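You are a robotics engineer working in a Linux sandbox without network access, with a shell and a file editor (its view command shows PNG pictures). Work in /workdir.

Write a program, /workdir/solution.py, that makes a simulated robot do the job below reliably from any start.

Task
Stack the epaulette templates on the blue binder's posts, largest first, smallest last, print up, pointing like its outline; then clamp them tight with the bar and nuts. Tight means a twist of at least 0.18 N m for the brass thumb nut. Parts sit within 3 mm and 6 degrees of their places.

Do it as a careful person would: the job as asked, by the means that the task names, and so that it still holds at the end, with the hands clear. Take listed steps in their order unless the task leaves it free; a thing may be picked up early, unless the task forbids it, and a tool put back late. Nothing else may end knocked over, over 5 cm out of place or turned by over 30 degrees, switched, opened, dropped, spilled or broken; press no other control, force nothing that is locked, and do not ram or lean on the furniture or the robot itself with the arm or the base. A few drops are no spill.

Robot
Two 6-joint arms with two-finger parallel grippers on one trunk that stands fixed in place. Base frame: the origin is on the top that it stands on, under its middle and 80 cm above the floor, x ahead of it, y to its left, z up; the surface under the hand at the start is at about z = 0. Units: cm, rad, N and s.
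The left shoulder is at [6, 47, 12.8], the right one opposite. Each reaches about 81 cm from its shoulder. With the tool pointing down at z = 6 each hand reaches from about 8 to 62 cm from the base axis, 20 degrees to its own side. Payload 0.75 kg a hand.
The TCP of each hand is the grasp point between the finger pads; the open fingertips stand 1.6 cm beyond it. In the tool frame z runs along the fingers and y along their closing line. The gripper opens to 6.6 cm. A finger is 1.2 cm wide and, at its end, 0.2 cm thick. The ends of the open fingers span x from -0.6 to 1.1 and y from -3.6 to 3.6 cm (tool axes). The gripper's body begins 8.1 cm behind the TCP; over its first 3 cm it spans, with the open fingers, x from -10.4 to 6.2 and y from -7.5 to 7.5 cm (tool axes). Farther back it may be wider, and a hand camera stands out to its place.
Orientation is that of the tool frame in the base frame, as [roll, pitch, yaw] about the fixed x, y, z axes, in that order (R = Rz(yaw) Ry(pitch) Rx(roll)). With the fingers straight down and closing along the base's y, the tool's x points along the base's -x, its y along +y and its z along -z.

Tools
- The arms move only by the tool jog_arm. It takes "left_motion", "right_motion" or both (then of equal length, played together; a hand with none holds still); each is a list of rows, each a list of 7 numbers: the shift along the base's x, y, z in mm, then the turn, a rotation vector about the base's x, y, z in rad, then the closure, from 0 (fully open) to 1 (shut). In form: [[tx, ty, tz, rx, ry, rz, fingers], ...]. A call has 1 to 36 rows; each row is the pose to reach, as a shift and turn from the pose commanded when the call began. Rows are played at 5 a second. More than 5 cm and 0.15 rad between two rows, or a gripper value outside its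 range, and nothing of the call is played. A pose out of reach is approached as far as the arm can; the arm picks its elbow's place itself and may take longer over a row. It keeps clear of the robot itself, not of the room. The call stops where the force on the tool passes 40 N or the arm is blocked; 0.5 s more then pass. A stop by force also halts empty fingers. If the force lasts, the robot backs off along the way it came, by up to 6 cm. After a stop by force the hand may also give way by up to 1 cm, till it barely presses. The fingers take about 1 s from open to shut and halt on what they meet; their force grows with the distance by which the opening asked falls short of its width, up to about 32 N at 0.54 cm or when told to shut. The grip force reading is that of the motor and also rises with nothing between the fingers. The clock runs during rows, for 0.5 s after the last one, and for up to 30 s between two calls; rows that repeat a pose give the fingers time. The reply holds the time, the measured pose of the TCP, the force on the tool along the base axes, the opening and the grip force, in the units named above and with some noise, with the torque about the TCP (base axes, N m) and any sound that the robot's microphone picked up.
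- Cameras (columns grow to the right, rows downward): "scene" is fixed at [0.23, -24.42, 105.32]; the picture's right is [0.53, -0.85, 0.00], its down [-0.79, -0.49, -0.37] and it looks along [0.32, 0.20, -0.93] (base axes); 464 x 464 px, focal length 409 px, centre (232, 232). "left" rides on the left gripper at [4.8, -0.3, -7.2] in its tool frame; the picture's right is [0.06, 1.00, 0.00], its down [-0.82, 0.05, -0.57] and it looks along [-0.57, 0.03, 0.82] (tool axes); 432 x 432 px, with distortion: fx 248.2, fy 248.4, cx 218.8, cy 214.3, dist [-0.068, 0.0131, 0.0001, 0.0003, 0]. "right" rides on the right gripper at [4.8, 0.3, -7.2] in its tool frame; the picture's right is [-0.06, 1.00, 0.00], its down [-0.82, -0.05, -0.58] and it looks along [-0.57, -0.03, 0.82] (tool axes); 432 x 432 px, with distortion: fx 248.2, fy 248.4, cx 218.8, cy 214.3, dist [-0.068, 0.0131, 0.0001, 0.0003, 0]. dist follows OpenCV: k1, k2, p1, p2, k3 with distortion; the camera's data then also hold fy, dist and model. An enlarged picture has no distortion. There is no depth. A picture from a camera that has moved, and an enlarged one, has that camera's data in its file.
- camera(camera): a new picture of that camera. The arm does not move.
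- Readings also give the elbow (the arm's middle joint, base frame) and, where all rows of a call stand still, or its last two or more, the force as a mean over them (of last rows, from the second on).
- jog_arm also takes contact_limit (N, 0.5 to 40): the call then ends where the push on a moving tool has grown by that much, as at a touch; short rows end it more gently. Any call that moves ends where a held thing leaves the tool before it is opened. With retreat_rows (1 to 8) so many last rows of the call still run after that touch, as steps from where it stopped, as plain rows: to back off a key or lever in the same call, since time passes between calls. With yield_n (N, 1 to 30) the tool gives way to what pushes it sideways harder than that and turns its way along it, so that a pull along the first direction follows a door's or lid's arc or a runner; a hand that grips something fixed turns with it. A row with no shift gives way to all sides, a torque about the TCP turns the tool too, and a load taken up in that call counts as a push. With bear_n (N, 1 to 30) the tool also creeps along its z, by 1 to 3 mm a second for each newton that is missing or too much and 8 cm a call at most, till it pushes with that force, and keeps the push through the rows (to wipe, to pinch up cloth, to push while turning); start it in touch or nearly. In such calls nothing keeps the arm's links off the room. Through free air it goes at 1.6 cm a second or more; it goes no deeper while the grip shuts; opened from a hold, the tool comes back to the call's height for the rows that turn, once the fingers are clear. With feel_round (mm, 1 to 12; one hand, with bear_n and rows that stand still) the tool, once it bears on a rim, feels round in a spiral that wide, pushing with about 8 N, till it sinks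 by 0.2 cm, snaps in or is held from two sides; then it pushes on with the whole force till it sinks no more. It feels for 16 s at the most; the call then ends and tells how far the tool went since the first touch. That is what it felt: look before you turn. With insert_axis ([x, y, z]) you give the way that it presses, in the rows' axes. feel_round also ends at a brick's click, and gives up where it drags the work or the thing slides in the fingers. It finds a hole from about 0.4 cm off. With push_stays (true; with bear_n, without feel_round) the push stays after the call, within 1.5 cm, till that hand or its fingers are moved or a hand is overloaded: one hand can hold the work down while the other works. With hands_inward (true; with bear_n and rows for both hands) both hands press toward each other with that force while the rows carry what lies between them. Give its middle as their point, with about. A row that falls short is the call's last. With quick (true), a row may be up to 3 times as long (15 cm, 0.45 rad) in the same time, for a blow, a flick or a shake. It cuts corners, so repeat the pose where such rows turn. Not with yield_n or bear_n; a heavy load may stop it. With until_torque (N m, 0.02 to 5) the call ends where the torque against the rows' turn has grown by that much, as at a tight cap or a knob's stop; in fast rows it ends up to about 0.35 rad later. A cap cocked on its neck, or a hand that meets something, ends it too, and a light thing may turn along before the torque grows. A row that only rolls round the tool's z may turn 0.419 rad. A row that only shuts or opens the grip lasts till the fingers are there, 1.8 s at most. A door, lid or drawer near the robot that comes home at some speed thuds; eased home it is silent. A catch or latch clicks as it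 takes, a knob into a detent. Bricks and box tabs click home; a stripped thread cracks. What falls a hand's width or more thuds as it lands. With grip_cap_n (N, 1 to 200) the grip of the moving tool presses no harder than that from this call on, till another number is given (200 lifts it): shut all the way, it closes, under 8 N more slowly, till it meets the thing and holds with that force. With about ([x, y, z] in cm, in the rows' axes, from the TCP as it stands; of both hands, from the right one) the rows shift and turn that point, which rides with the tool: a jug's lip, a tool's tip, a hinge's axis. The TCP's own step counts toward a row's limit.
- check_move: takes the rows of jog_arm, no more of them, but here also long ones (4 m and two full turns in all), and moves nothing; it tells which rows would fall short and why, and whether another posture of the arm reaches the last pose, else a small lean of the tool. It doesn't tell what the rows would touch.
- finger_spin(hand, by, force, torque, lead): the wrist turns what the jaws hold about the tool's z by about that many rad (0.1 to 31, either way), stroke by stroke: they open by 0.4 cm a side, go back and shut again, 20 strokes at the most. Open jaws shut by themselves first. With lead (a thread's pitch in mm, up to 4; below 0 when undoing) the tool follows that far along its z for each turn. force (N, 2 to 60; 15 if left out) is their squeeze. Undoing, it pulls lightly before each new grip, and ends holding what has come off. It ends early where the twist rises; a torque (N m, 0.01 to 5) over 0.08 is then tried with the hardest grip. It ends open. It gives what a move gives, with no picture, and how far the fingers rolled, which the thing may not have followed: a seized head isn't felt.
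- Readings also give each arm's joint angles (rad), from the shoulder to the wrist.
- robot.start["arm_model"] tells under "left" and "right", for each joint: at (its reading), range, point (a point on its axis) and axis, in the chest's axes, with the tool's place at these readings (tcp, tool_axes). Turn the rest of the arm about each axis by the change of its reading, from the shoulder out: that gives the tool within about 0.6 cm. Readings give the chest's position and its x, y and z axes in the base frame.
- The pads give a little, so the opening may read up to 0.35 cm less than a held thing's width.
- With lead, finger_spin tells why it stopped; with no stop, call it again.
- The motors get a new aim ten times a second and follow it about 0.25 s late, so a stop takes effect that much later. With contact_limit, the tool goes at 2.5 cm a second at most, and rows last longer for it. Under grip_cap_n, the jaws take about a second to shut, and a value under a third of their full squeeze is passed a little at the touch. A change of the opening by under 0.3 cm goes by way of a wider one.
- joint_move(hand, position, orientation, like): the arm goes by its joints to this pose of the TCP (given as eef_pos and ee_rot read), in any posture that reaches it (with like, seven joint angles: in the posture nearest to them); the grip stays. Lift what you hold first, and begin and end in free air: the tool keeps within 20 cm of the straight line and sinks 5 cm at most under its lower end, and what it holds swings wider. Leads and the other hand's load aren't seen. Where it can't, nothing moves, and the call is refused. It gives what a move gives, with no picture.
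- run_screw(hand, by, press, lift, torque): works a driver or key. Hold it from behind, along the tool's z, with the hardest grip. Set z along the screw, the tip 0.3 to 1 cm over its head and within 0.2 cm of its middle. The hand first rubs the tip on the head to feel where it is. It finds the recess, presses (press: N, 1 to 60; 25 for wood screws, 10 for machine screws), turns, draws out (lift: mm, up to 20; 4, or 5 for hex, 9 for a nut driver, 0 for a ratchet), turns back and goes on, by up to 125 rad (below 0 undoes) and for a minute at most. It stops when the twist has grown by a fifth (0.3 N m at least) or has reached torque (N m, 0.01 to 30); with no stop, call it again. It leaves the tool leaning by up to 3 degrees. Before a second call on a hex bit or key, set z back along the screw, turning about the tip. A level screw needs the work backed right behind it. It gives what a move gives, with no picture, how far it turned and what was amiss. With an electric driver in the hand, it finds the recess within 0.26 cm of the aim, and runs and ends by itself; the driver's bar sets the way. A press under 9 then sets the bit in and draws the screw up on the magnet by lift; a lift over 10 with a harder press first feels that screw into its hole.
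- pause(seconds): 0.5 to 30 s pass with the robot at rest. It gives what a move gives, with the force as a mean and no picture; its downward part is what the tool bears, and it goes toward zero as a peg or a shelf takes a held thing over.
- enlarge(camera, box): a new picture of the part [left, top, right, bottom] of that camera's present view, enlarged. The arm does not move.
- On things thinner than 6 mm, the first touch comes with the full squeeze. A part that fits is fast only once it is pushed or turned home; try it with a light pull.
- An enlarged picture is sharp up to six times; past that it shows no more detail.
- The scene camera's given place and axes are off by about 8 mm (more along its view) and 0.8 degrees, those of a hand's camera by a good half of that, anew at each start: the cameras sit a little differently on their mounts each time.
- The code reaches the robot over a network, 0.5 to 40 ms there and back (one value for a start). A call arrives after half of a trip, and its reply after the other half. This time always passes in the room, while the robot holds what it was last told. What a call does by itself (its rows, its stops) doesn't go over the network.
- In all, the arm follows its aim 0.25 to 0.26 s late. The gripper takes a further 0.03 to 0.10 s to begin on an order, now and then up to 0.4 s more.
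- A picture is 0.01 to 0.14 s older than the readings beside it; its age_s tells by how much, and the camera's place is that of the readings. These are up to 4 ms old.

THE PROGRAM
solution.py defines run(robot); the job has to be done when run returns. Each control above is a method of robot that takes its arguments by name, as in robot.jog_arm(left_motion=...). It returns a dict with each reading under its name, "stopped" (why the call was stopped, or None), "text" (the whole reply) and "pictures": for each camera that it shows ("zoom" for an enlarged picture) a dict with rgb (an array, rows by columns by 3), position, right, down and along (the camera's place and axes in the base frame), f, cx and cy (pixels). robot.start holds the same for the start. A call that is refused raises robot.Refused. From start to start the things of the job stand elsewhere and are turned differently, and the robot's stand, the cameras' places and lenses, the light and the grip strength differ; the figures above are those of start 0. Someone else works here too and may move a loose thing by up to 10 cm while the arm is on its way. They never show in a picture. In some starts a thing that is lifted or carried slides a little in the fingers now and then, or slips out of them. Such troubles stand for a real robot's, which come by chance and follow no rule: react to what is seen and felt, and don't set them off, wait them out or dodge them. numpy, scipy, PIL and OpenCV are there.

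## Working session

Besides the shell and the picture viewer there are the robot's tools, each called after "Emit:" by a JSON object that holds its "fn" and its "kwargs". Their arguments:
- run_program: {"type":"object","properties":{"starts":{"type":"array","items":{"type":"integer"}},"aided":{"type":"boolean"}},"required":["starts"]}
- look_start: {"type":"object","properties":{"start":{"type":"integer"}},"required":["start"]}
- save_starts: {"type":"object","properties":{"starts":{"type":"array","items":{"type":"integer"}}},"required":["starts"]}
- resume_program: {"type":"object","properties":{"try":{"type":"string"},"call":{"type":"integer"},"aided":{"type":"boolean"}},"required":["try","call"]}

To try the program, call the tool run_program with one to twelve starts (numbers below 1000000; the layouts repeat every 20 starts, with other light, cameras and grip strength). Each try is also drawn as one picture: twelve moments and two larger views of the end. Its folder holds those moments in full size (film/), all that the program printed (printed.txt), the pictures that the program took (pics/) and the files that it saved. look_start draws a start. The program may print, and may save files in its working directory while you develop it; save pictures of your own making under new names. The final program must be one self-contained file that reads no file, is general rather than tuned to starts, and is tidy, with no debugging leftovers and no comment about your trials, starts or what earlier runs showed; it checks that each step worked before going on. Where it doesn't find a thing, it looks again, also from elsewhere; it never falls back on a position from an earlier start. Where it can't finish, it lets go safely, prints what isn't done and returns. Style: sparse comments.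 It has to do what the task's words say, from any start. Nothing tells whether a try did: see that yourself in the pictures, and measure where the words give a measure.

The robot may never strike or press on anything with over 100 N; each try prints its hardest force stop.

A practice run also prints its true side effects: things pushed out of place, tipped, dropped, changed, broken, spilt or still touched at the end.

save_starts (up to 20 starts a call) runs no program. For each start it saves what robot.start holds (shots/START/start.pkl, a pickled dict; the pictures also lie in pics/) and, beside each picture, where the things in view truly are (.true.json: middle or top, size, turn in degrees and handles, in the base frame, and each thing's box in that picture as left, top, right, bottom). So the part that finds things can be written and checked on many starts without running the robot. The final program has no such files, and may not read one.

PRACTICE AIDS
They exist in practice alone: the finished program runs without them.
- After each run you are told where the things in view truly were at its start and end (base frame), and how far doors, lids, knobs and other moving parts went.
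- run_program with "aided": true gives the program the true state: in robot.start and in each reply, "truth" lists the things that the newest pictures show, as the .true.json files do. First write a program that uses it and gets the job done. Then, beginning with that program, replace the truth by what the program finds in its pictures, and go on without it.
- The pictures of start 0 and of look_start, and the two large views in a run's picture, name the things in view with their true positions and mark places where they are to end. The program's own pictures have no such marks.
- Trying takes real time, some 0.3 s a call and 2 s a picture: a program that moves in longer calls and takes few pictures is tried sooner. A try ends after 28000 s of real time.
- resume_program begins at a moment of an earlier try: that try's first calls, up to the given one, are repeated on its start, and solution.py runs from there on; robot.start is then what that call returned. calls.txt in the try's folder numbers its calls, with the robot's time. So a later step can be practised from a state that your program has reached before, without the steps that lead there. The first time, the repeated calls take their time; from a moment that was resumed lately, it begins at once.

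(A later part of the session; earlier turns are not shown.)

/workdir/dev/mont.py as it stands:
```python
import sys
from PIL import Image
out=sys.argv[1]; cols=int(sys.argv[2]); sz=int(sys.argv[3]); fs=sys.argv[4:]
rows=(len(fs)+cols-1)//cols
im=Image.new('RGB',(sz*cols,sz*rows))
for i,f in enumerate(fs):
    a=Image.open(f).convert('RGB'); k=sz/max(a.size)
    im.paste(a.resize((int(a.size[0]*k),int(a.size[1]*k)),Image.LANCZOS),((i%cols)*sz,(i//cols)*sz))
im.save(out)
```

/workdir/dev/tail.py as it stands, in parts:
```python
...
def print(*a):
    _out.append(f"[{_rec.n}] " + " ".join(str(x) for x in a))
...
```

```bash
cd /workdir && cat src/c_vision.py src/d_arm.py
```

```text
# ---------------------------------------------------------------- pictures

class Fit:
    def __init__(self, pose, covariance, support, seen):
        self.pose, self.covariance = pose, covariance
        self.support, self.seen = support, seen

    def good(self, support=0.7, seen=0.5):
        return self.support >= support and self.seen >= seen


class View:
    """A picture with the pose of its camera."""

    def __init__(self, picture, pose=None):
        self.rgb = np.asarray(picture["rgb"], np.float32)
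        if pose is None:
            axes = np.array([picture["right"], picture["down"], picture["along"]], float).T
            pose = Pose(picture["position"], Rotation.from_matrix(axes).as_matrix())
        self.pose = pose
        self.focal = np.array([picture["f"], picture.get("fy") or picture["f"]], float)
        self.centre = np.array([picture["cx"], picture["cy"]]) - 0.5
        self.dist = picture["dist"] if picture.get("dist") is not None else np.zeros(5)
        self.clear = np.zeros(self.rgb.shape[:2], np.uint8)
        self.clear[3:-3, 3:-3] = 1

    def project(self, points):
        c = (np.asarray(points, float) - self.pose.p) @ self.pose.R
        xy = np.clip(c[..., :2] / np.maximum(c[..., 2:], 0.1), -2, 2)
        x, y = xy[..., 0], xy[..., 1]
        k1, k2, p1, p2, k3 = self.dist
        r = x * x + y * y
        g = 1 + r * (k1 + r * (k2 + r * k3))
        bent = np.stack([x * g + 2 * p1 * x * y + p2 * (r + 2 * x * x),
                         y * g + p1 * (r + 2 * y * y) + 2 * p2 * x * y], -1)
        return bent * self.focal + self.centre

    def hide(self, points):
        cv2.fillConvexPoly(self.clear, cv2.convexHull(np.round(self.project(points)).astype(np.int32)), 0)

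    def hide_fingers(self, tool, width):
        for side in (-1, 1):
            c = finger_contour(width - 0.2, side)
            self.hide(tool(np.r_[c + (0.1, 0, 0), [c[1] + 2.5 * (c[0] - c[1]), c[3] + 4.2 * (c[4] - c[3]),
                                                   (0, 9 * side, -4)]]))

    def shows(self, uv):
        return map_coordinates(self.clear, [uv[..., 1], uv[..., 0]], order=0) > 0

    def flatten(self, low, high, z, scale):
        """The plane at height z as a picture (columns along x, rows along y), and where it is in view."""
        x, y = np.meshgrid(np.arange(low[0], high[0], 1 / scale), np.arange(low[1], high[1], 1 / scale))
        uv = self.project(np.dstack([x, y, 0 * x + z])).astype(np.float32)
        shrink = self.focal[0] / norm(self.pose.p - (x.mean(), y.mean(), z)) / scale
        rgb = cv2.GaussianBlur(self.rgb, (0, 0), 0.4 * shrink) if shrink > 1.3 else self.rgb
        return (cv2.remap(rgb, uv[..., 0], uv[..., 1], cv2.INTER_LINEAR, borderMode=cv2.BORDER_REPLICATE),
                cv2.remap(self.clear, uv[..., 0], uv[..., 1], cv2.INTER_NEAREST).astype(np.float32))

    def match(self, shape, centre, reach, heights, yaws, scale=10, count=1):
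        """The best (score, pose) pairs for the shape lying level within reach of centre."""
        size = int(np.linalg.norm(shape.points, axis=1).max() * scale) + 2
        low = np.asarray(centre[:2]) - reach - size / scale
        high = np.asarray(centre[:2]) + reach + (size + 1) / scale
        best, choice, choices = -1.0, 0, []
        for z in heights:
            rgb, clear = self.flatten(low, high, z, scale)
            grey, floor = rgb @ shape.mix, 2 + 0.03 * cv2.blur(rgb.mean(2), (9, 9))
            if shape.line:
                ridge = cv2.GaussianBlur(grey, (0, 0), 1.2) - cv2.GaussianBlur(grey, (0, 0), 3)
                fields = [clear * ridge / (np.abs(ridge) + floor)]
            else:
                grey = cv2.GaussianBlur(grey, (0, 0), 0.9)
                fields = [-cv2.Sobel(grey, cv2.CV_32F, a, 1 - a, scale=0.25) for a in (1, 0)]
                gain = clear / (np.hypot(*fields) + 2 * floor)
                fields = [f * gain for f in fields]
            for yaw in yaws:
                R = turn(yaw * UP)
                col, row = np.round((shape.points @ R.T)[:, :2] * scale + size).astype(int).T
                score = 0
                for field, weights in zip(fields, [1.0] if shape.line else (shape.normals @ R.T).T):
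                    kernel = np.zeros((2 * size + 1, 2 * size + 1), np.float32)
                    np.add.at(kernel, (row, col), weights / len(row))
                    score = score + cv2.matchTemplate(field, kernel, cv2.TM_CCORR)
                choice, best = np.where(score > best, len(choices), choice), np.maximum(score, best)
                choices.append((z, yaw))
        found = []
        for _ in range(count):
            _, top, _, spot = cv2.minMaxLoc(best)
            found.append((top, level(*(low + (np.array(spot) + size) / scale), *choices[choice[spot[::-1]]])))
            cv2.circle(best, spot, int(2.4 * scale), -1.0, -1)
        return found

    def edges(self, grey, points, normals, tangents, reach, line=False):
        """For each model point the nearby image edge: its place, its normal and its contrast."""
        uv = self.project(points)
        along = self.project(points + 0.01 * tangents) - uv
        along /= np.linalg.norm(along, axis=1)[:, None] + 1e-12
        across = np.c_[along[:, 1], -along[:, 0]]
        stretch = 100 * (across * (self.project(points + 0.01 * normals) - uv)).sum(1)
        across *= np.sign(stretch)[:, None]
        s = np.arange(-reach - 6, reach + 6.01, 0.25)
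        spots = uv[:, None, None] + s[:, None, None] * across[:, None, None] \
            + np.arange(-1, 2)[:, None] * along[:, None, None]
        profile = map_coordinates(grey, [spots[..., 1], spots[..., 0]], order=1, mode="nearest").mean(2)
        if line:
            sigma = max(4.0, 0.44 * np.median(np.abs(stretch)))
            response = -gaussian_filter1d(profile, sigma, order=2) * sigma ** 2 * 2
        else:
            response = -gaussian_filter1d(profile, 3, order=1) * 10
        before, here, after = response[:, 23:-25], response[:, 24:-24], response[:, 25:-23]
        s = s[24:-24]
        rank = here * (here >= before) * (here > after) / (1 + (s / reach) ** 2)
        i = np.arange(len(uv)), rank.argmax(1)
        offset = s[i[1]] + 0.125 * (before[i] - after[i]) / np.minimum(before[i] - 2 * here[i] + after[i], -1e-6)
        found = rank[i] > 0
        return uv + (offset * found)[:, None] * across, across, here[i] * found

    def fit(self, shape, guess, slack=(0.5, 0.05), reaches=(6, 4, 2.5, 2)):
        """Pose of the shape from its edges; slack is how far the guess may be off, in cm and rad."""
        grey = self.rgb @ shape.mix
        prior = np.diag(np.repeat(slack, 3) ** -2.0 if len(slack) == 2 else np.asarray(slack) ** -2.0)
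        pose, usable = guess, np.ones(len(shape.points), bool)
        if shape.shiny:
            sight = guess.inv()(self.pose.p) - shape.points
            usable = (sight * shape.normals).sum(1) < 0.04 * sight[:, 2]
        for reach in reaches:
            shown = self.shows(self.project(pose(shape.points))) & usable
            if shown.sum() < 12:
                return Fit(guess, np.linalg.inv(prior), 0.0, 0.0)
            points = shape.points[shown]
            target, across, contrast = self.edges(grey, pose(points), shape.normals[shown] @ pose.R.T,
                                                  shape.tangents[shown] @ pose.R.T, reach, shape.line)
            sharp = contrast > max(5.0, 0.2 * np.percentile(contrast, 75))

            def misses(at):
                return ((self.project(at(points)) - target) * across).sum(1)

            for spread in np.geomspace(reach / 2, max(reach / 7, 0.3), 5):
                miss = misses(pose)
                jacobian = np.array([misses(pose.nudged(d)) - miss for d in 1e-4 * np.eye(6)]).T / 1e-4
                weight = sharp / (1 + (miss / spread) ** 2) ** 2 / max(spread, 0.5) ** 2
                information = jacobian.T @ (weight[:, None] * jacobian) + prior
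                pull = jacobian.T @ (weight * miss) + prior @ pose.minus(guess)
                pose = pose.nudged(-np.linalg.solve(information, pull))
        support = np.mean(sharp & (np.abs(misses(pose)) < 0.8))
        return Fit(pose, np.linalg.inv(information), float(support), shown.sum() / usable.sum())


# ---------------------------------------------------------------- arms

JOINTS = [0, 1, 3, 4, 5, 6]
MAX_SPAN = 58.0
PLAY = np.array([0.005, 0.011, 0.011, 0.004, 0.005, 0.005])
# Spread of an arm's unknown errors: joint zeros, sag, base pose, camera mount.
ERROR_SPREAD = np.r_[np.radians([0.9, 0.4, 0.4, 2.5, 1.6, 3.2]), [0.003] * 4,
                     [0.35] * 3, [0.004] * 3, [0.4] * 3, [0.007] * 3]


class Arm:
    """One arm: its kinematics with calibrated errors, and moves that allow for joint friction."""

    def __init__(self, robot, side):
        self.robot, self.side, self.sign = robot, side, 1 if side == "left" else -1
        start, model = robot.start, robot.start["arm_model"][side]
        chest = Pose(start["chest position"], np.array(start["chest axes"], float).T)
        self.zero, self.range = np.array(model["at"])[JOINTS], np.array(model["range"])[JOINTS]
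        self.pivots = chest(np.array(model["point"])[JOINTS])
        self.axes = np.array(model["axis"])[JOINTS] @ chest.R.T
        self.axes /= np.linalg.norm(self.axes, axis=1)[:, None]
        self.home = chest @ Pose(model["tcp"], Rotation.from_matrix(np.array(model["tool_axes"]).T).as_matrix())
        self.wrist = self.home.inv()(self.pivots[4])
        self.error = np.zeros(len(ERROR_SPREAD))
        self.play, self.lag = PLAY.copy(), np.zeros(6)
        self.closure = 0.0
        self.read(start)
        self.given_mount = self.chain(self.q)[0].inv() @ View(start["pictures"][side]).pose

    def chain(self, q):
        """Tool pose and Jacobian of the ideal arm."""
        link, axes, pivots = Pose(), [], []
        for axis, pivot, angle in zip(self.axes, self.pivots, q - self.zero):
            axes.append(link.R @ axis)
            pivots.append(link(pivot))
            R = turn(axis * angle)
            link = link @ Pose(pivot - R @ pivot, R)
        tool = link @ self.home
        return tool, np.r_[np.cross(axes, tool.p - np.array(pivots)).T, np.array(axes).T]

    def true_chain(self, q, error=None):
        error = self.error if error is None else error
        q = q + error[:6]
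        q[1:5] += error[6:10] * self.chain(q)[1][2, 1:5] / 30
        tool, jacobian = self.chain(q)
        return Pose(self.pivots[1]).nudged(error[10:16]) @ Pose(-self.pivots[1]) @ tool, jacobian

    def mount(self, error=None):
        return self.given_mount.nudged((self.error if error is None else error)[16:])

    @property
    def tool(self):
        return self.true_chain(self.q)[0]

    def solve(self, pose, q, chain=None):
        for _ in range(40):
            tool, jacobian = (chain or self.true_chain)(q)
            miss = pose.minus(tool)
            if np.abs(miss).max() < 1e-4:
                return q
            step = np.linalg.lstsq(jacobian, miss, rcond=1e-5)[0]
            q = q + step * min(1, 0.5 / np.abs(step[:5]).max())
        return None

    def span(self, pose):
        return norm(pose(self.wrist) - self.pivots[1])

    def posture(self, pose, margin=0.06):
        """Elbow-up joint angles for this tool pose, or None where it is out of reach."""
        if self.span(pose) > MAX_SPAN + 1.5:
            return None
        out = pose(self.wrist) - self.pivots[1]
        q = np.array([np.arctan2(out[1], out[0]) * self.axes[0, 2], 0.2, 1.4, 0, 1.5, 0])
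        tool, jacobian = self.true_chain(q)
        q[5] = rotvec(pose.R @ tool.R.T) @ jacobian[3:, 5]
        q = self.solve(pose, q)
        if q is None:
            return None
        q[5] = (q[5] + np.pi) % (2 * np.pi) - np.pi
        return q if np.all((q > self.range[:, 0] + margin) & (q < self.range[:, 1] - margin)) else None

    def reaches(self, *poses):
        return all(self.span(pose) < MAX_SPAN and self.posture(pose, 0.15) is not None for pose in poses)

    def read(self, reply):
        side = self.side
        tool = Pose(reply[side + "_eef_pos"], Rotation.from_euler("xyz", reply[side + "_ee_rot"]).as_matrix())
        angles = np.array(reply[side + "_joint angles"])[JOINTS]
        q = self.solve(tool, angles, self.chain)
        self.q = angles if q is None else q
        self.width, self.force = reply[side + "_width"], np.array(reply[side + "_force"])
        self.reply = reply

    def follow(self, path, rest=0, **options):
        """Play joint angles. Each joint's command leads it by its friction lag, on the side it moves to."""
        start, lag, last, rows = self.q, self.lag.copy(), self.q.copy(), []
        origin = self.chain(start + lag)[0]
        for q in path:
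            moves = np.abs(q - last) > 0.0007
            lag[moves] = (np.sign(q - last) * self.play)[moves]
            last[moves] = q[moves]
            d = self.chain(last + lag)[0].minus(origin)
            rows.append([*(10 * d[:3]).tolist(), *d[3:].tolist(), self.closure])
        rows += rows[-1:] * rest
        self.read(self.robot.jog_arm(**{self.side + "_motion": rows}, **options))
        short = np.where(np.abs(last - start) < 0.05, last - self.q, 0)
        self.lag = np.clip(lag + short, -self.play, self.play)
        return self.reply["stopped"]

    def line(self, pose, step=3.0):
        """Joint path that takes the tool straight to the pose."""
        goal = self.posture(pose)
        if goal is None:
            raise Trouble(f"the {self.side} hand cannot reach {np.round(pose.p, 1)}")
        here, path = self.tool, []
        d = pose.minus(here)
        swing = max(norm(d[3:]), abs(goal[5] - self.q[5]) - abs(goal[0] - self.q[0]))
        count = int(max(norm(d[:3]) / step, swing / 0.1)) + 1
        for s in np.arange(1, count + 1) / count:
            q = self.q + s * (goal - self.q)
            straight = self.solve(Pose(here.p + s * d[:3], self.true_chain(q)[0].R), q)
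            path.append(q if straight is None else straight)
        return path

    def move(self, pose, step=3.0, rest=0, **options):
        path = self.line(pose, step)
        while path:
            stopped = self.follow(path[:30], rest if len(path) <= 30 else 0, **options)
            if stopped:
                return stopped
            path = path[30:]
        return None

    def settle(self, pose, within=0.06, tries=5):
        for _ in range(tries):
            d = pose.minus(self.tool)
            if norm(d[:3]) < within and norm(d[3:]) < 0.008 + 0.05 * within:
                break
            self.move(pose, step=1.5, rest=2)

    def grip(self, width, rest=1):
        self.closure = float(np.clip(1 - width / 6.6, 0, 1))
        self.follow([self.q], rest)

    def look(self):
        picture = self.robot.camera(camera=self.side)["pictures"][self.side]
        tool = self.tool
        view = View(picture, tool @ self.mount())
        view.hide_fingers(tool, self.width)
        return view


class Calibration:
    """Least-squares estimate of both arms' errors and the binder's pose from pictures."""

    def __init__(self, arms, binder):
        self.arms, self.first = arms, binder
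        self.offset, self.sightings = np.zeros(3), []

    def binder(self, offset=None):
        x, y, yaw = self.offset if offset is None else offset
        return self.first.nudged(np.array([x, y, 0, 0, 0, yaw]))

    def add_binder(self, arm, view, fit):
        q, seen = arm.q.copy(), view.pose.inv() @ fit.pose

        def miss(error, offset):
            return (arm.true_chain(q, error)[0] @ arm.mount(error) @ seen).minus(self.binder(offset))

        self.add(arm, miss, fit.covariance + np.diag(np.repeat([0.025, 0.002], 3) ** 2))

    def add_fingers(self, arm, view, fit):
        seen, axes = view.pose.inv() @ fit.pose, np.kron(np.eye(2), fit.pose.R)

        def miss(error, offset):
            return (arm.mount(error) @ seen).minus(Pose())

        self.add(arm, miss, axes.T @ fit.covariance @ axes + np.diag(np.repeat([0.03, 0.01], 3) ** 2))

    def add(self, arm, miss, covariance):
        self.sightings.append((self.arms.index(arm), miss, np.linalg.inv(np.linalg.cholesky(covariance))))
        n = len(ERROR_SPREAD)
        prior = np.diag(np.r_[2.0, 2.0, 0.2, ERROR_SPREAD, ERROR_SPREAD] ** -2.0)
        x = np.concatenate([self.offset] + [a.error for a in self.arms])
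        for _ in range(3 if len(self.sightings) < 16 else 1):
            information, pull = prior.copy(), prior @ x
            for k, misses, whiten in self.sightings:
                own = np.r_[0:3, 3 + k * n:3 + (k + 1) * n]
                values = np.array([misses(y[3:], y[:3]) for y in x[own] + 1e-5 * np.eye(n + 4, n + 3, -1)]) @ whiten.T
                jacobian = (values[1:] - values[0]) / 1e-5
                weight = 1 / max(1.0, norm(values[0]) / 5) if misses is not miss else 1.0
                information[np.ix_(own, own)] += weight * jacobian @ jacobian.T
                pull[own] += weight * jacobian @ values[0]
            x = x - np.linalg.solve(information, pull)
        self.offset = x[:3]
        for k, a in enumerate(self.arms):
            a.error = x[3 + k * n:3 + (k + 1) * n]
```

```bash
cd /workdir && cat src/e_find.py src/f_job.py dev/tail.py dev/build.sh dev/lib.py
```

```text
# ---------------------------------------------------------------- finding things

TABLE_TILES = [(x, y) for x in (22, 50) for y in (6, 34, -22)]
TILE_REACH = 15.0
ALL_ROUND = np.radians(np.arange(0, 360, 4))


def around(value, spread, count):
    return value + np.linspace(-spread, spread, count)


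def identify_template(view, guess, slack):
    """Which template lies near the guess, and its fit."""
    fits = []
    for shape in TEMPLATES:
        pose = view.match(shape, guess.p, 1.2, [guess.p[2]], around(guess.yaw, 0.06, 5))[0][1]
        fits.append(view.fit(shape, pose, slack))
    k = int(np.argmax([fit.support for fit in fits]))
    return TEMPLATES[k], fits[k]


def spot_flat_parts(view, centre, reach):
    """Yields (shape, fit) for the templates and the bar that a distant view shows."""
    slack = (0.3, 0.3, 0.3, 0.02, 0.02, 0.05)
    for score, pose in view.match(TEMPLATES[2], centre, reach, [1.8], ALL_ROUND, 5, 7):
        if score > 0.42:
            shape, fit = identify_template(view, pose, slack)
            if fit.good(0.55):
                yield shape, fit
    score, pose = view.match(BAR, centre, reach, [2.2], ALL_ROUND[:45], 7)[0]
    fit = view.fit(BAR, pose, slack)
    if score > 0.45 and fit.good(0.55):
        yield BAR, fit


class SceneCamera:
    def __init__(self, robot):
        self.robot = robot
        self.shift = np.zeros(3)
        self.whole = View(robot.start["pictures"]["scene"])

    def look(self):
        self.whole = View(self.robot.camera(camera="scene")["pictures"]["scene"])
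        return self.whole

    def enlarge(self, centre, reach):
        """Enlarged view of a square of the table, or None where that is out of the picture."""
        uv = self.whole.project(np.c_[rectangle(reach, reach) + centre[:2], np.ones(4)] - self.shift)
        rows, columns = self.whole.clear.shape
        low, high = np.maximum(uv.min(0), 0), np.minimum(uv.max(0), (columns, rows))
        if np.any(high - low < 24):
            return None
        reply = self.robot.enlarge(camera="scene", box=[int(v) for v in (*low, *high)])
        view = View(reply["pictures"]["zoom"])
        view.pose = Pose(view.pose.p + self.shift, view.pose.R)
        return view


# ---------------------------------------------------------------- the job

class Job:
    def __init__(self, robot):
        self.robot = robot
        self.arms = [Arm(robot, "left"), Arm(robot, "right")]
        self.scene = SceneCamera(robot)
        self.calibration, self.calibrated, self.busy = None, [], None
        self.places, self.stacked = {}, []

    @property
    def binder(self):
        return self.calibration.binder()

    def on_posts(self, z):
        return self.binder.raised(z - PLATE_Z)

    @property
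    def stack_top(self):
        return PLATE_Z + sum(shape.thickness for shape in self.stacked)

    # moving about

    def travel(self, arm, pose, rest=0):
        """Goes to the pose, over the posts where the way is long."""
        here = arm.tool
        if norm((pose.p - here.p)[:2]) > 3 or norm(pose.minus(here)[3:]) > 0.4:
            height = max(POST_Z + 4.0, min(pose.p[2], here.p[2]))
            for via in (here, pose):
                above = via.raised(height - via.p[2])
                if via.p[2] < height - 0.8 and arm.posture(above) is not None:
                    self.go(arm, above)
        self.go(arm, pose, rest=rest)

    def go(self, arm, pose, **options):
        stopped = arm.move(pose, **options)
        if stopped:
            raise Trouble(f"the {arm.side} arm was stopped: {stopped}")

    def park(self, arm, wide=False):
        tool = arm.tool
        if wide:
            self.travel(arm, Pose((30, 52 * arm.sign, 25), DOWN))
        else:
            self.travel(arm, Pose((28, 44 * arm.sign, 19), pointing_down(np.pi / 2 * arm.sign)))
        if self.busy is arm:
            self.busy = None

    def take_turn(self, arm):
        if self.busy not in (None, arm):
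            self.park(self.busy)
        self.busy = arm
        if arm not in self.calibrated:
            self.calibrate(arm)

    # looking

    def find_binder(self):
        for wide in (False, True):
            for arm in self.arms:
                self.park(arm, wide=True)
            score, pose = self.scene.look().match(PLATE, (35, 0), np.array([27, 42]), [PLATE_Z],
                                                  np.radians(np.arange(0, 180, 4)), 4)[0]
            if score > 0.45:
                view = self.scene.enlarge(pose.p, 11)
                yaws = np.r_[around(pose.yaw, 0.09, 7), around(pose.yaw + np.pi, 0.09, 7)]
                score, pose = view.match(OUTLINE, pose.p, 1.5, [PLATE_Z], yaws)[0]
                print("binder", score, pose.p, np.degrees(pose.yaw))  #DBG
                if score > 0.3:
                    self.calibration = Calibration(self.arms, pose)
                    return
        raise Trouble("the binder was not found")

    def survey(self):
        for arm in self.arms:
            if arm.tool.p[1] * arm.sign < 48:
                self.park(arm, wide=True)
        self.scene.shift = self.binder.p - self.calibration.first.p
        best = {}
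        for centre in TABLE_TILES:
            view = self.scene.enlarge(centre, TILE_REACH + 6)
            if view is None:
                continue
            for shape, fit in spot_flat_parts(view, centre, TILE_REACH):
                print("  spotted", shape.name, fit.pose.p, f"{np.degrees(fit.pose.yaw):.0f} {fit.support:.2f} {fit.seen:.2f}")  #DBG
                if fit.support * fit.seen > best.get(shape, 0) and shape not in self.stacked:
                    best[shape] = fit.support * fit.seen
                    self.places[shape] = Pose(fit.pose.p - self.scene.shift, fit.pose.R)

    def sight_binder(self, arm, reach=0.6):
        """Looks at the binder's outline and refines the calibration with it."""
        view, guess = arm.look(), self.binder
        if reach > 1:
            guess = view.match(OUTLINE, guess.p, reach, around(PLATE_Z, 1.2, 5), around(guess.yaw, 0.2, 15))[0][1]
            guess = view.fit(OUTLINE, guess, (0.8, 0.08), (12, 9, 6)).pose
        fit = view.fit(OUTLINE, guess)
        print(f"  binder {arm.side} {fit.support:.2f} {fit.seen:.2f}", (fit.pose.raised(4.8).minus(self.on_posts(POST_Z)) * np.repeat([10, 57.3], 3)).round(1), (fit.pose((0, 0, 4.8)) - self.on_posts(POST_Z).p).round(2) * 10)  #DBG
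        if not fit.good(0.6):
            return None
        self.calibration.add_binder(arm, view, fit)
        return view

    def sight_fingers(self, arm, view):
        view.clear[3:-3, 3:-3] = 1
        fingers = Fingers(arm.width)
        fit = view.fit(fingers, view.pose @ arm.mount().inv(), (0.5, 0.004), (24, 16, 10, 6, 4, 2.5, 2))
        print(f"  fingers {arm.side} {fit.support:.2f}", (view.pose.inv() @ fit.pose).inv().minus(arm.given_mount).round(3))  #DBG
        if fit.good(0.6):
            self.calibration.add_fingers(arm, view, fit)

    def calibrate(self, arm):
        arm.grip(6.6, 0) if arm.closure else None
        good = 0
        for height, spin, lean in ((15, 0, 0.45), (12, -1.3, 0.3), (11.5, -0.6, 0.0), (10.5, 0, 0.3)):
            while True:
                axes = pointing_down(arm.sign * np.pi / 2, lean) @ turn(-arm.sign * spin * UP)
                pose = Pose(self.binder.p + (0, 0, height - PLATE_Z), axes)
                if arm.reaches(pose) or lean > 0.75:
                    break
                lean += 0.05
            self.travel(arm, pose, rest=4)
            view = self.sight_binder(arm, 4.0 if good == 0 else 1.5)
            if view is not None:
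                good += 1
                if good <= 2:
                    self.sight_fingers(arm, view)
        if good < 2:
            raise Trouble(f"the {arm.side} hand's camera does not find the binder")
        print("  errors", np.degrees(arm.error[:6]).round(1), arm.error[16:19].round(2), self.binder.p.round(2), np.degrees(self.binder.yaw).round(1))  #DBG
        self.calibrated.append(arm)

    # templates and bar

    def flat_grasp(self, shape, flip, lean):
        """Tool pose in the part's frame: tips across its width, just past its lower face."""
        axes = pointing_down(flip * np.pi, lean)
        lowest = 0.15 - shape.thickness if shape is BAR else -0.25 - shape.thickness
        tips = np.array([0 if shape is BAR else -0.4, 0, lowest + TIP_HALF * abs(np.sin(lean))])
        return Pose(tips - axes @ (TIP_X, 0, TIP_Z), axes)

    def plan_flat(self, shape, place):
        """The arm and grasp, as upright as may be, that reach both the part and the posts."""
        arms = sorted(self.arms, key=lambda arm: norm(place.p - arm.pivots[1]))
        for leans in ((0.15, 0.25, 0.35, 0.45, 0.55, 0.65), (0.0, -0.15, -0.3)):
            for arm in arms:
                for lean in leans:
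                    for flip in (0, 1):
                        grasp = self.flat_grasp(shape, flip, lean)
                        ends = place, place.raised(7), self.on_posts(PLATE_Z), self.on_posts(POST_Z + 2.5)
                        facing = (self.binder @ grasp).R[1, 0] * arm.sign < 0
                        if facing and arm.reaches(*[end @ grasp for end in ends]):
                            return arm, grasp
        raise Trouble(f"the {shape.name} is out of reach")

    def sight_flat(self, arm, shape, guess, reach):
        view = arm.look()
        score, pose = view.match(shape, guess.p, reach, [guess.p[2]], around(guess.yaw, 0.12, 9))[0]
        slack = (0.4, 0.04)
        found, fit = (shape, view.fit(shape, pose, slack)) if shape is BAR else identify_template(view, pose, slack)
        print(f"  sight {found.name} {score:.2f} {fit.support:.2f} {fit.seen:.2f}", fit.pose.p.round(2), np.degrees([fit.pose.yaw, fit.pose.tilt]).round(1))  #DBG
        if found is not shape or not fit.good():
            raise Trouble(f"the {shape.name} is not where it was")
        return level(*fit.pose.p, fit.pose.yaw) if fit.pose.tilt < 0.07 else fit.pose

    def pick_flat(self, shape):
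        place = self.places[shape]
        place = level(*(place.p + self.scene.shift)[:2], PAD_Z + shape.thickness, place.yaw)
        if shape is BAR and np.cos(place.yaw - self.binder.yaw) < 0:
            place = level(*place.p, place.yaw + np.pi)
        arm, grasp = self.plan_flat(shape, place)
        self.take_turn(arm)
        arm.closure = 0.0
        self.travel(arm, place.raised(6) @ grasp, rest=3)
        place = self.sight_flat(arm, shape, place, 3.0)
        self.go(arm, place.raised(1.3) @ grasp, step=2.0, rest=3)
        place = self.sight_flat(arm, shape, place, 1.0)
        arm.settle(place.raised(0.3) @ grasp, 0.3, 2)
        arm.settle(place @ grasp, 0.1, 4)
        print("  at grasp", ((place @ grasp).minus(arm.tool) * np.repeat([10, 57.3], 3)).round(1))  #DBG
        arm.grip(0)
        print("  width", arm.width, shape.width)  #DBG
        if abs(arm.width - shape.width) > 0.6:
            raise Trouble(f"the fingers missed the {shape.name}")
        hold = arm.tool.inv() @ place
        self.go(arm, arm.tool.raised(2.0), step=1.0)
        return arm, hold

    def sight_held(self, arm, shape, hold):
        """The part's pose in the hand."""
        view, tool = arm.look(), arm.tool
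        fit = view.fit(shape, tool @ hold, (0.6, 0.1), (16, 10, 6, 4, 2.5, 2))
        print(f"  held {fit.support:.2f} {fit.seen:.2f}", (fit.pose.minus(tool @ hold) * np.repeat([10, 57.3], 3)).round(1), "sd", (np.sqrt(np.diag(fit.covariance)) * np.repeat([10, 57.3], 3)).round(2))  #DBG
        if not fit.good(0.55):
            raise Trouble(f"the {shape.name} is not in the hand")
        return tool.inv() @ fit.pose

    def thread_flat(self, arm, shape, hold):
        def tool_for(gap):
            return self.on_posts(POST_Z + gap + shape.thickness) @ hold.inv()

        self.go(arm, arm.tool.raised(tool_for(2.0).p[2] - arm.tool.p[2]))
        self.go(arm, tool_for(2.0))
        self.go(arm, tool_for(1.0), step=1.0, rest=3)
        hold = self.sight_held(arm, shape, hold)
        for gap in (0.7, 0.4, 0.2, -0.1, -0.5, -0.9):
            arm.move(tool_for(gap), step=0.5, rest=2)
            print(f"  gap {gap}", (arm.tool.minus(tool_for(gap)) * np.repeat([10, 57.3], 3)).round(1), arm.force, arm.reply["stopped"])  #DBG
            if gap == 0.2:
                arm.settle(tool_for(gap), 0.06, 3)
                print(f"  gap {gap}", (arm.tool.minus(tool_for(gap)) * np.repeat([10, 57.3], 3)).round(1), arm.force)  #DBG
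                arm.look()  #DBG
        hold = self.sight_held(arm, shape, hold)
        tips = (tool_for(0))([[TIP_X - TIP_HALF, 0, TIP_Z], [TIP_X + TIP_HALF, 0, TIP_Z]])[:, 2].min()
        end = self.stack_top - POST_Z + max(POST_Z - tips, 0) + 0.05
        for gap in np.linspace(-0.9, end, int((-0.9 - end) / 1.2) + 2)[1:]:
            arm.move(tool_for(gap), step=0.6, rest=1)
            print(f"  gap {gap:.1f}", (arm.tool.minus(tool_for(gap)) * np.repeat([10, 57.3], 3)).round(1), arm.force, arm.reply["stopped"])  #DBG
        arm.grip(min(shape.width + 1.6, 6.6))
        arm.closure = 0.0
        self.go(arm, tool_for(2.0), step=1.5, rest=3)
        self.stacked.append(shape)
        view = self.sight_binder(arm)
        if view is not None:  #DBG
            fit = view.fit(shape, self.on_posts(self.stack_top), (0.2, 0.02))  #DBG
            print(f"  placed {fit.support:.2f} {fit.seen:.2f}", (fit.pose.minus(self.on_posts(self.stack_top)) * np.repeat([10, 57.3], 3)).round(1))  #DBG

    def do(self):
        self.find_binder()
        self.survey()
        self.take_turn(self.arms[0])
        self.scene.shift = self.binder.p - self.calibration.first.p
        for shape in TEMPLATES + [BAR]:
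            print(shape.name, self.arms[0].reply["t"], self.arms[1].reply["t"])  #DBG
            arm, hold = self.pick_flat(shape)
            self.thread_flat(arm, shape, hold)


def run(robot):
    job = Job(robot)
    job.do()


# ---- development only
import pickle as _pk, traceback as _tb, builtins as _bi
np.set_printoptions(precision=2, suppress=True, linewidth=170)
_log = []
class _Rec:
    def __init__(s, r): s._r = r; s.start = r.start; s.Refused = r.Refused; s.n = 0
    def __getattr__(s, name):
        f = getattr(s._r, name)
        def g(**k):
            r = f(**k); s.n += 1
            _log.append(dict(kind='call', n=s.n, name=name, args=k, reply={a: b for a, b in r.items() if a != 'truth'}))
            return r
        return g
_rec = None
_out = []
def print(*a):
    _out.append(f"[{_rec.n}] " + " ".join(str(x) for x in a))
_look = Arm.look
def _look2(self):
    v = _look(self); _log.append(dict(kind='view', n=_rec.n, side=self.side, pose=(v.pose.p, v.pose.R), tool=(self.tool.p, self.tool.R), width=self.width)); return v
Arm.look = _look2
_run = run
def run(robot):
    global _rec
    _rec = _Rec(robot); _log.append(dict(kind='start', reply=dict(robot.start)))
    try:
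        _run(_rec)
    except Exception:
        print(_tb.format_exc()); _bi.print('EXC', _tb.format_exc()[-300:])
    finally:
        _pk.dump(_log, open('log.pkl', 'wb')); open('out.txt', 'w').write("\n".join(_out) + "\n")
#!/bin/bash
cd /workdir
if [ "$1" = final ]; then cat src/*.py | grep -v '#DBG' > solution.py; else cat src/*.py $2 dev/tail.py > solution.py; fi
python3 -c "import ast;ast.parse(open('solution.py').read())"; date
import glob, pickle, json, sys, time
for _f in sorted(glob.glob('/workdir/src/*.py')):
    exec(compile(open(_f).read(), _f, 'exec'))
np.set_printoptions(precision=2, suppress=True, linewidth=170)
def truth(s):
    return json.load(open(f'/workdir/shots/{s}/pics/000_scene.true.json'))['things']
```

```bash
cd /workdir && ls runs/007_start1 runs/007_start1/pics runs/007_start1/film && cat runs/007_start1/out.txt && cat runs/007_start1/calls.txt | cut -c1-200 && echo ---- && cat runs/007_start14/out.txt
```

```text
runs/007_start1:
calls.txt
film
film.png
log.pkl
out.txt
pics
printed.txt
solution.py

runs/007_start1/film:
00_0s.png
01_7s.png
02_7s.png
03_7s.png
04_15s.png
05_23s.png
06_23s.png
07_28s.png
08_34s.png
09_39s.png
10_39s.png
11_41s.png

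runs/007_start1/pics:
000_left.json
000_left.png
000_right.json
000_right.png
000_scene.json
000_scene.png
004_scene.json
004_scene.png
005_zoom.json
005_zoom.png
006_zoom.json
006_zoom.png
007_zoom.json
007_zoom.png
008_zoom.json
008_zoom.png
009_zoom.json
009_zoom.png
010_zoom.json
010_zoom.png
011_zoom.json
011_zoom.png
014_left.json
014_left.png
016_left.json
016_left.png
019_left.json
019_left.png
021_left.json
021_left.png
025_left.json
025_left.png
027_left.json
027_left.png
[4] binder 0.8865395188331604 [34.25  3.35  2.1 ] -89.71887338539251
[5]   spotted clamp bar [23.83  3.41  2.2 ] 91 1.00 1.00
[6]   spotted template L [22.99 25.1   2.26] -89 1.00 1.00
[6]   spotted template 3XL [31.   25.17  2.2 ] -89 1.00 1.00
[7]   spotted template 2XL [ 23.23 -18.47   2.71] -90 1.00 1.00
[9]   spotted template M [39.06 25.26  2.08] -89 1.00 1.00
[9]   spotted template 3XL [39.63 27.75  1.94] -90 0.56 1.00
[10]   spotted template XL [ 39.28 -18.36   2.52] -90 1.00 1.00
[12]   binder left 1.00 1.00 [ 1.7  2.9 -0.   0.1 -1.1 -2.2] [ 0.8  2.8 -0. ]
[12]   fingers left 0.87 [-0.27 -0.27 -0.11  0.    0.   -0.  ]
[14]   binder left 1.00 0.86 [ 0.5  0.2  0.1  0.2 -0.3  0.1] [0.2 0.  0.1]
[14]   fingers left 0.92 [-0.26 -0.25 -0.12  0.    0.    0.  ]
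[16]   binder left 1.00 0.95 [-0.7  1.   0.2  0.3  0.5  0.1] [-0.3  0.8  0.2]
[18]   binder left 1.00 1.00 [-0.1 -0.2  0.3 -0.2  0.  -0. ] [-0.1 -0.   0.3]
[18]   errors [ 0.   0.1  0.2  0.7 -0.   1.4] [-0.26 -0.24 -0.13] [34.21  3.77  2.1 ] -90.4
[18] template 3XL 25.6 6.7
[21]   sight template 3XL 0.81 1.00 0.95 [31.29 25.65  2.2 ] [-90.4   0.4]
[23]   sight template 3XL 0.76 1.00 0.88 [31.27 25.61  2.15] [-90.4   0.2]
[27]   at grasp [ 0.4  0.  -0.1  0.1  0.2 -0.2]
[28]   width 5.08 5.155
[31] Traceback (most recent call last):
  File "solution.py", line 831, in run
    _run(_rec)
    ~~~~^^^^^^
  File "solution.py", line 802, in run
    job.do()
    ~~~~~~^^
  File "solution.py", line 797, in do
    self.thread_flat(arm, shape, hold)
    ~~~~~~~~~~~~~~~~^^^^^^^^^^^^^^^^^^
  File "solution.py", line 764, in thread_flat
    self.go(arm, tool_for(2.0))
    ~~~~~~~^^^^^^^^^^^^^^^^^^^^
  File "solution.py", line 600, in go
    raise Trouble(f"the {arm.side} arm was stopped: {stopped}")
<run_path>.Trouble: the left arm was stopped: stopped in row 4 (left hand): the held thing left the tool; the commanded pose is now the measured one

1 3.0 s jog_arm
2 6.7 s jog_arm
3 6.8 s camera
4 6.9 s enlarge
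5 7.0 s enlarge
6 7.2 s enlarge
7 7.9 s enlarge
8 8.3 s enlarge
9 8.5 s enlarge
10 9.0 s enlarge
11 14.8 s jog_arm
12 14.9 s camera
13 19.3 s jog_arm
14 19.3 s camera
15 22.6 s jog_arm
16 22.6 s camera
17 25.6 s jog_arm
18 25.6 s camera
19 28.0 s jog_arm
20 29.3 s jog_arm
21 29.4 s camera
22 31.3 s jog_arm
23 31.3 s camera
24 32.7 s jog_arm
25 33.8 s jog_arm
26 35.0 s jog_arm
27 36.1 s jog_arm
28 37.4 s jog_arm
29 38.4 s jog_arm
30 39.3 s jog_arm
31 40.5 s jog_arm
----
[4] binder 0.5308169722557068 [33.4 14.2  2.1] -89.71887338539251
[5]   spotted template 3XL [21.79 -7.76  1.72] -89 0.91 1.00
[5]   spotted clamp bar [22.31 14.81  2.31] 90 0.92 1.00
[6]   spotted template XL [21.68 37.36  1.81] -89 0.96 1.00
[7]   spotted template 3XL [21.72 -7.73  1.63] -89 0.88 1.00
[8]   spotted template 2XL [38.46 -7.64  1.6 ] -89 0.90 1.00
[9]   spotted template M [38.42 37.03  2.04] -91 0.95 1.00
[10]   spotted template 2XL [38.49 -7.66  1.66] -89 0.92 1.00
[12]   binder left 1.00 1.00 [ 8.5 -0.3 -1.6 -1.6  0.8  0.4] [ 9.1  1.  -1.7]
[12]   fingers left 0.85 [ 0.54 -0.12 -0.14 -0.   -0.    0.  ]
[14]   binder left 1.00 0.87 [ 0.1  0.2 -0.1  0.2  0.1 -0. ] [ 0.1 -0.  -0.1]
[14]   fingers left 0.78 [ 0.53 -0.11 -0.15 -0.   -0.    0.  ]
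[16]   binder left 1.00 0.97 [0.1 0.4 0.6 0.1 0.2 0. ] [0.2 0.3 0.6]
[18]   binder left 1.00 1.00 [-0.1  0.1 -0.1 -0.1  0.   0.1] [-0.   0.2 -0.1]
[18]   errors [ 0.1  0.1 -0.  -1.4  0.1  0.2] [ 0.54 -0.11 -0.15] [34.61 14.26  2.1 ] -89.7
[18] template 3XL 25.6 5.7
[21]   binder right 1.00 1.00 [ 0.3 -5.3 -2.4 -0.3  1.7 -1.1] [ 1.8 -5.  -2.4]
[21]   fingers right 0.87 [ 0.08 -0.21 -0.1   0.   -0.   -0.01]
[23]   binder right 1.00 0.77 [-0.3 -0.5  0.2  0.2  0.4  0.1] [ 0.  -0.7  0.2]
[23]   fingers right 0.88 [ 0.1  -0.21 -0.09  0.   -0.   -0.01]
[25]   binder right 0.99 0.79 [-0.2  0.1  0.1 -0.2 -0.1 -0.1] [-0.3  0.2  0.1]
[27]   binder right 1.00 1.00 [-0.2 -0.3  0.  -0.1 -0.  -0. ] [-0.3 -0.3  0. ]
[27]   errors [ 0.5 -0.  -0.1 -0.8 -0.6 -0.8] [ 0.1  -0.2  -0.09] [34.57 14.1   2.1 ] -89.9
[30]   sight template 2XL 0.58 1.00 1.00 [23.72 -7.72  2.05] [-90.1   0.5]
[30] Traceback (most recent call last):
  File "solution.py", line 831, in run
    _run(_rec)
    ~~~~^^^^^^
  File "solution.py", line 802, in run
    job.do()
    ~~~~~~^^
  File "solution.py", line 796, in do
    arm, hold = self.pick_flat(shape)
                ~~~~~~~~~~~~~~^^^^^^^
  File "solution.py", line 736, in pick_flat
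    place = self.sight_flat(arm, shape, place, 3.0)
  File "solution.py", line 724, in sight_flat
    raise Trouble(f"the {shape.name} is not where it was")
<run_path>.Trouble: the template 3XL is not where it was
```

```bash
cd /workdir && python3 dev/mont.py /tmp/m.png 3 432 runs/007_start1/pics/025_left.png runs/007_start1/pics/027_left.png runs/007_start1/film/08_34s.png runs/007_start1/film/09_39s.png runs/007_start1/film/10_39s.png runs/007_start1/film/11_41s.png && python3 - <<'E'
import pickle, numpy as np
np.set_printoptions(precision=2, suppress=True, linewidth=170)
L=pickle.load(open('runs/007_start1/log.pkl','rb'))
for e in L:
    if e['kind']=='call' and e['n']>=24:
        r=e['reply']
        print(e['n'],e['name'],len(e['args'].get('left_motion',[])), np.array(e['args'].get('left_motion',[[0]])[-1]))
        print('   ',r['text'][:600].replace('\n',' | '))
E
```

```text
24 jog_arm 3 [ 2.59 -0.33 -8.58 -0.   -0.01 -0.01  0.  ]
    t: 32.7 | left_eef_pos: [31.43, 26.62, 3.39] | left_ee_rot: [-3.133, -0.143, -1.611] | left_force: [0.1, -1.1, 1.1] | left_mean force: [0.29, -0.08, 0.68] | left_torque: [0.03, 0.0, 0.02] | left_width: 6.6 | left_finger_force: 0.0 | left_joint angles: [0.604, 0.061, 0.0, 2.204, 0.164, 0.798, 2.025] | left_elbow: [12.4, 42.59, 42.41] | right_eef_pos: [29.99, -52.25, 25.77] | right_ee_rot: [3.122, -0.007, 3.142] | right_force: [-0.6, -0.3, -0.2] | right_mean force: [-0.63, 0.4, -0.6] | right_torque: [-0.01, -0.01, -0.03] | right_width: 6.6 | right_finger_force: 0.0 | right_joint angles: [-0.23, -0.363, 0.0, 1.841, 0.017, 1.676, 
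25 jog_arm 3 [ 0.48  0.69 -3.71 -0.   -0.   -0.    0.  ]
    t: 33.8 | left_eef_pos: [31.5, 26.77, 2.97] | left_ee_rot: [-3.122, -0.149, -1.615] | left_force: [0.4, -0.3, 1.7] | left_mean force: [0.2, -0.23, 1.09] | left_torque: [0.06, 0.05, -0.02] | left_width: 6.6 | left_finger_force: 0.0 | left_joint angles: [0.6, 0.065, 0.0, 2.218, 0.169, 0.77, 2.011] | left_elbow: [12.5, 42.5, 42.41] | right_eef_pos: [29.99, -52.25, 25.77] | right_ee_rot: [3.122, -0.007, 3.142] | right_force: [0.0, 0.3, -0.2] | right_mean force: [-0.31, 0.21, -0.24] | right_torque: [-0.03, -0.01, -0.04] | right_width: 6.6 | right_finger_force: 0.1 | right_joint angles: [-0.23, -0.363, 0.0, 1.841, 0.017, 1.676, -0.2
26 jog_arm 3 [ 3.31 -5.21  4.21 -0.   -0.01 -0.01  0.  ]
    t: 35.0 | left_eef_pos: [31.67, 26.7, 3.11] | left_ee_rot: [-3.126, -0.145, -1.613] | left_force: [-1.1, 1.2, -0.8] | left_mean force: [-1.09, 1.11, -0.15] | left_torque: [0.0, -0.01, -0.03] | left_width: 6.6 | left_finger_force: 0.1 | left_joint angles: [0.6, 0.07, 0.0, 2.208, 0.162, 0.782, 2.019] | left_elbow: [12.6, 42.52, 42.29] | right_eef_pos: [29.99, -52.25, 25.77] | right_ee_rot: [3.122, -0.007, 3.142] | right_force: [-0.5, -0.3, -0.7] | right_mean force: [-0.18, 0.45, 0.03] | right_torque: [0.01, -0.01, -0.02] | right_width: 6.6 | right_finger_force: 0.2 | right_joint angles: [-0.23, -0.363, 0.0, 1.841, 0.017, 1.676, 
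27 jog_arm 3 [-4.66  1.1   2.04 -0.01 -0.01  0.01  0.  ]
    t: 36.1 | left_eef_pos: [31.46, 26.67, 3.08] | left_ee_rot: [-3.124, -0.148, -1.609] | left_force: [1.8, -1.5, -0.3] | left_mean force: [1.23, -0.69, -0.71] | left_torque: [0.04, 0.01, 0.02] | left_width: 6.6 | left_finger_force: 0.1 | left_joint angles: [0.602, 0.063, 0.0, 2.215, 0.168, 0.775, 2.021] | left_elbow: [12.5, 42.6, 42.4] | right_eef_pos: [29.99, -52.25, 25.78] | right_ee_rot: [3.122, -0.007, 3.142] | right_force: [-0.3, 1.2, -0.1] | right_mean force: [-0.25, 0.0, -0.26] | right_torque: [0.01, 0.01, 0.0] | right_width: 6.6 | right_finger_force: 0.0 | right_joint angles: [-0.23, -0.363, 0.0, 1.841, 0.017, 1.676, -0.
28 jog_arm 2 [0. 0. 0. 0. 0. 0. 1.]
    t: 37.4 | left_eef_pos: [31.34, 26.7, 3.09] | left_ee_rot: [-3.126, -0.152, -1.606] | left_force: [1.0, 0.0, 0.2] | left_mean force: [1.25, -0.78, -0.09] | left_torque: [-0.01, -0.01, 0.02] | left_width: 5.08 | left_finger_force: 32.8 | left_joint angles: [0.602, 0.059, 0.0, 2.222, 0.173, 0.771, 2.021] | left_elbow: [12.39, 42.61, 42.4] | right_eef_pos: [29.99, -52.26, 25.78] | right_ee_rot: [3.122, -0.007, 3.142] | right_force: [0.6, 0.7, -0.3] | right_mean force: [-0.18, 0.41, -0.22] | right_torque: [0.0, -0.01, -0.02] | right_width: 6.6 | right_finger_force: 0.0 | right_joint angles: [-0.23, -0.363, 0.0, 1.84, 0.017, 1.676,
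29 jog_arm 2 [ 3.96 -2.31 25.56 -0.01 -0.02  0.    1.  ]
    t: 38.4 | left_eef_pos: [31.35, 26.57, 5.23] | left_ee_rot: [-3.122, -0.157, -1.617] | left_force: [0.4, 0.3, -0.9] | left_torque: [-0.04, -0.01, -0.02] | left_width: 5.08 | left_finger_force: 33.1 | left_joint angles: [0.602, 0.012, 0.0, 2.192, 0.166, 0.843, 2.023] | left_elbow: [11.21, 43.4, 42.68] | right_eef_pos: [30.0, -52.26, 25.78] | right_ee_rot: [3.122, -0.007, 3.142] | right_force: [0.2, 0.5, -0.8] | right_torque: [-0.02, 0.0, 0.01] | right_width: 6.6 | right_finger_force: 0.1 | right_joint angles: [-0.23, -0.363, 0.0, 1.84, 0.017, 1.676, -0.23] | right_elbow: [1.09, -45.79, 43.01] | left joints allow a turn about th
30 jog_arm 2 [ 1.78  3.03 51.79 -0.   -0.    0.01  1.  ]
    t: 39.3 | left_eef_pos: [31.52, 26.64, 10.4] | left_ee_rot: [-3.11, -0.157, -1.611] | left_force: [-0.5, -0.3, -0.9] | left_torque: [-0.02, -0.03, 0.02] | left_width: 5.08 | left_finger_force: 0.0 | left_joint angles: [0.602, -0.084, 0.0, 2.107, 0.138, 1.012, 2.066] | left_elbow: [8.8, 45.11, 43.21] | right_eef_pos: [30.0, -52.26, 25.78] | right_ee_rot: [3.122, -0.007, 3.142] | right_force: [-0.1, 0.0, -1.1] | right_torque: [0.01, -0.02, 0.0] | right_width: 6.6 | right_finger_force: 0.1 | right_joint angles: [-0.23, -0.363, 0.0, 1.84, 0.017, 1.676, -0.23] | right_elbow: [1.09, -45.79, 43.01] | left joints allow a turn about th
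31 jog_arm 8 [  24.43 -219.44   -9.54    0.02    0.03    0.      1.  ]
    t: 40.5 | left_eef_pos: [32.19, 22.92, 10.03] | left_ee_rot: [-3.119, -0.143, -1.601] | left_force: [1.1, -0.5, 0.3] | left_torque: [0.02, 0.01, 0.01] | left_width: 0.0 | left_finger_force: 20.5 | left_joint angles: [0.688, 0.012, 0.0, 2.004, 0.117, 1.023, 2.173] | left_elbow: [10.92, 42.99, 42.68] | right_eef_pos: [30.0, -52.26, 25.78] | right_ee_rot: [3.122, -0.007, 3.142] | right_force: [-0.2, -0.3, 0.0] | right_torque: [-0.01, 0.02, 0.0] | right_width: 6.6 | right_finger_force: 0.1 | right_joint angles: [-0.23, -0.363, 0.0, 1.84, 0.017, 1.676, -0.23] | right_elbow: [1.09, -45.79, 43.01] | left joints allow a turn about the
```

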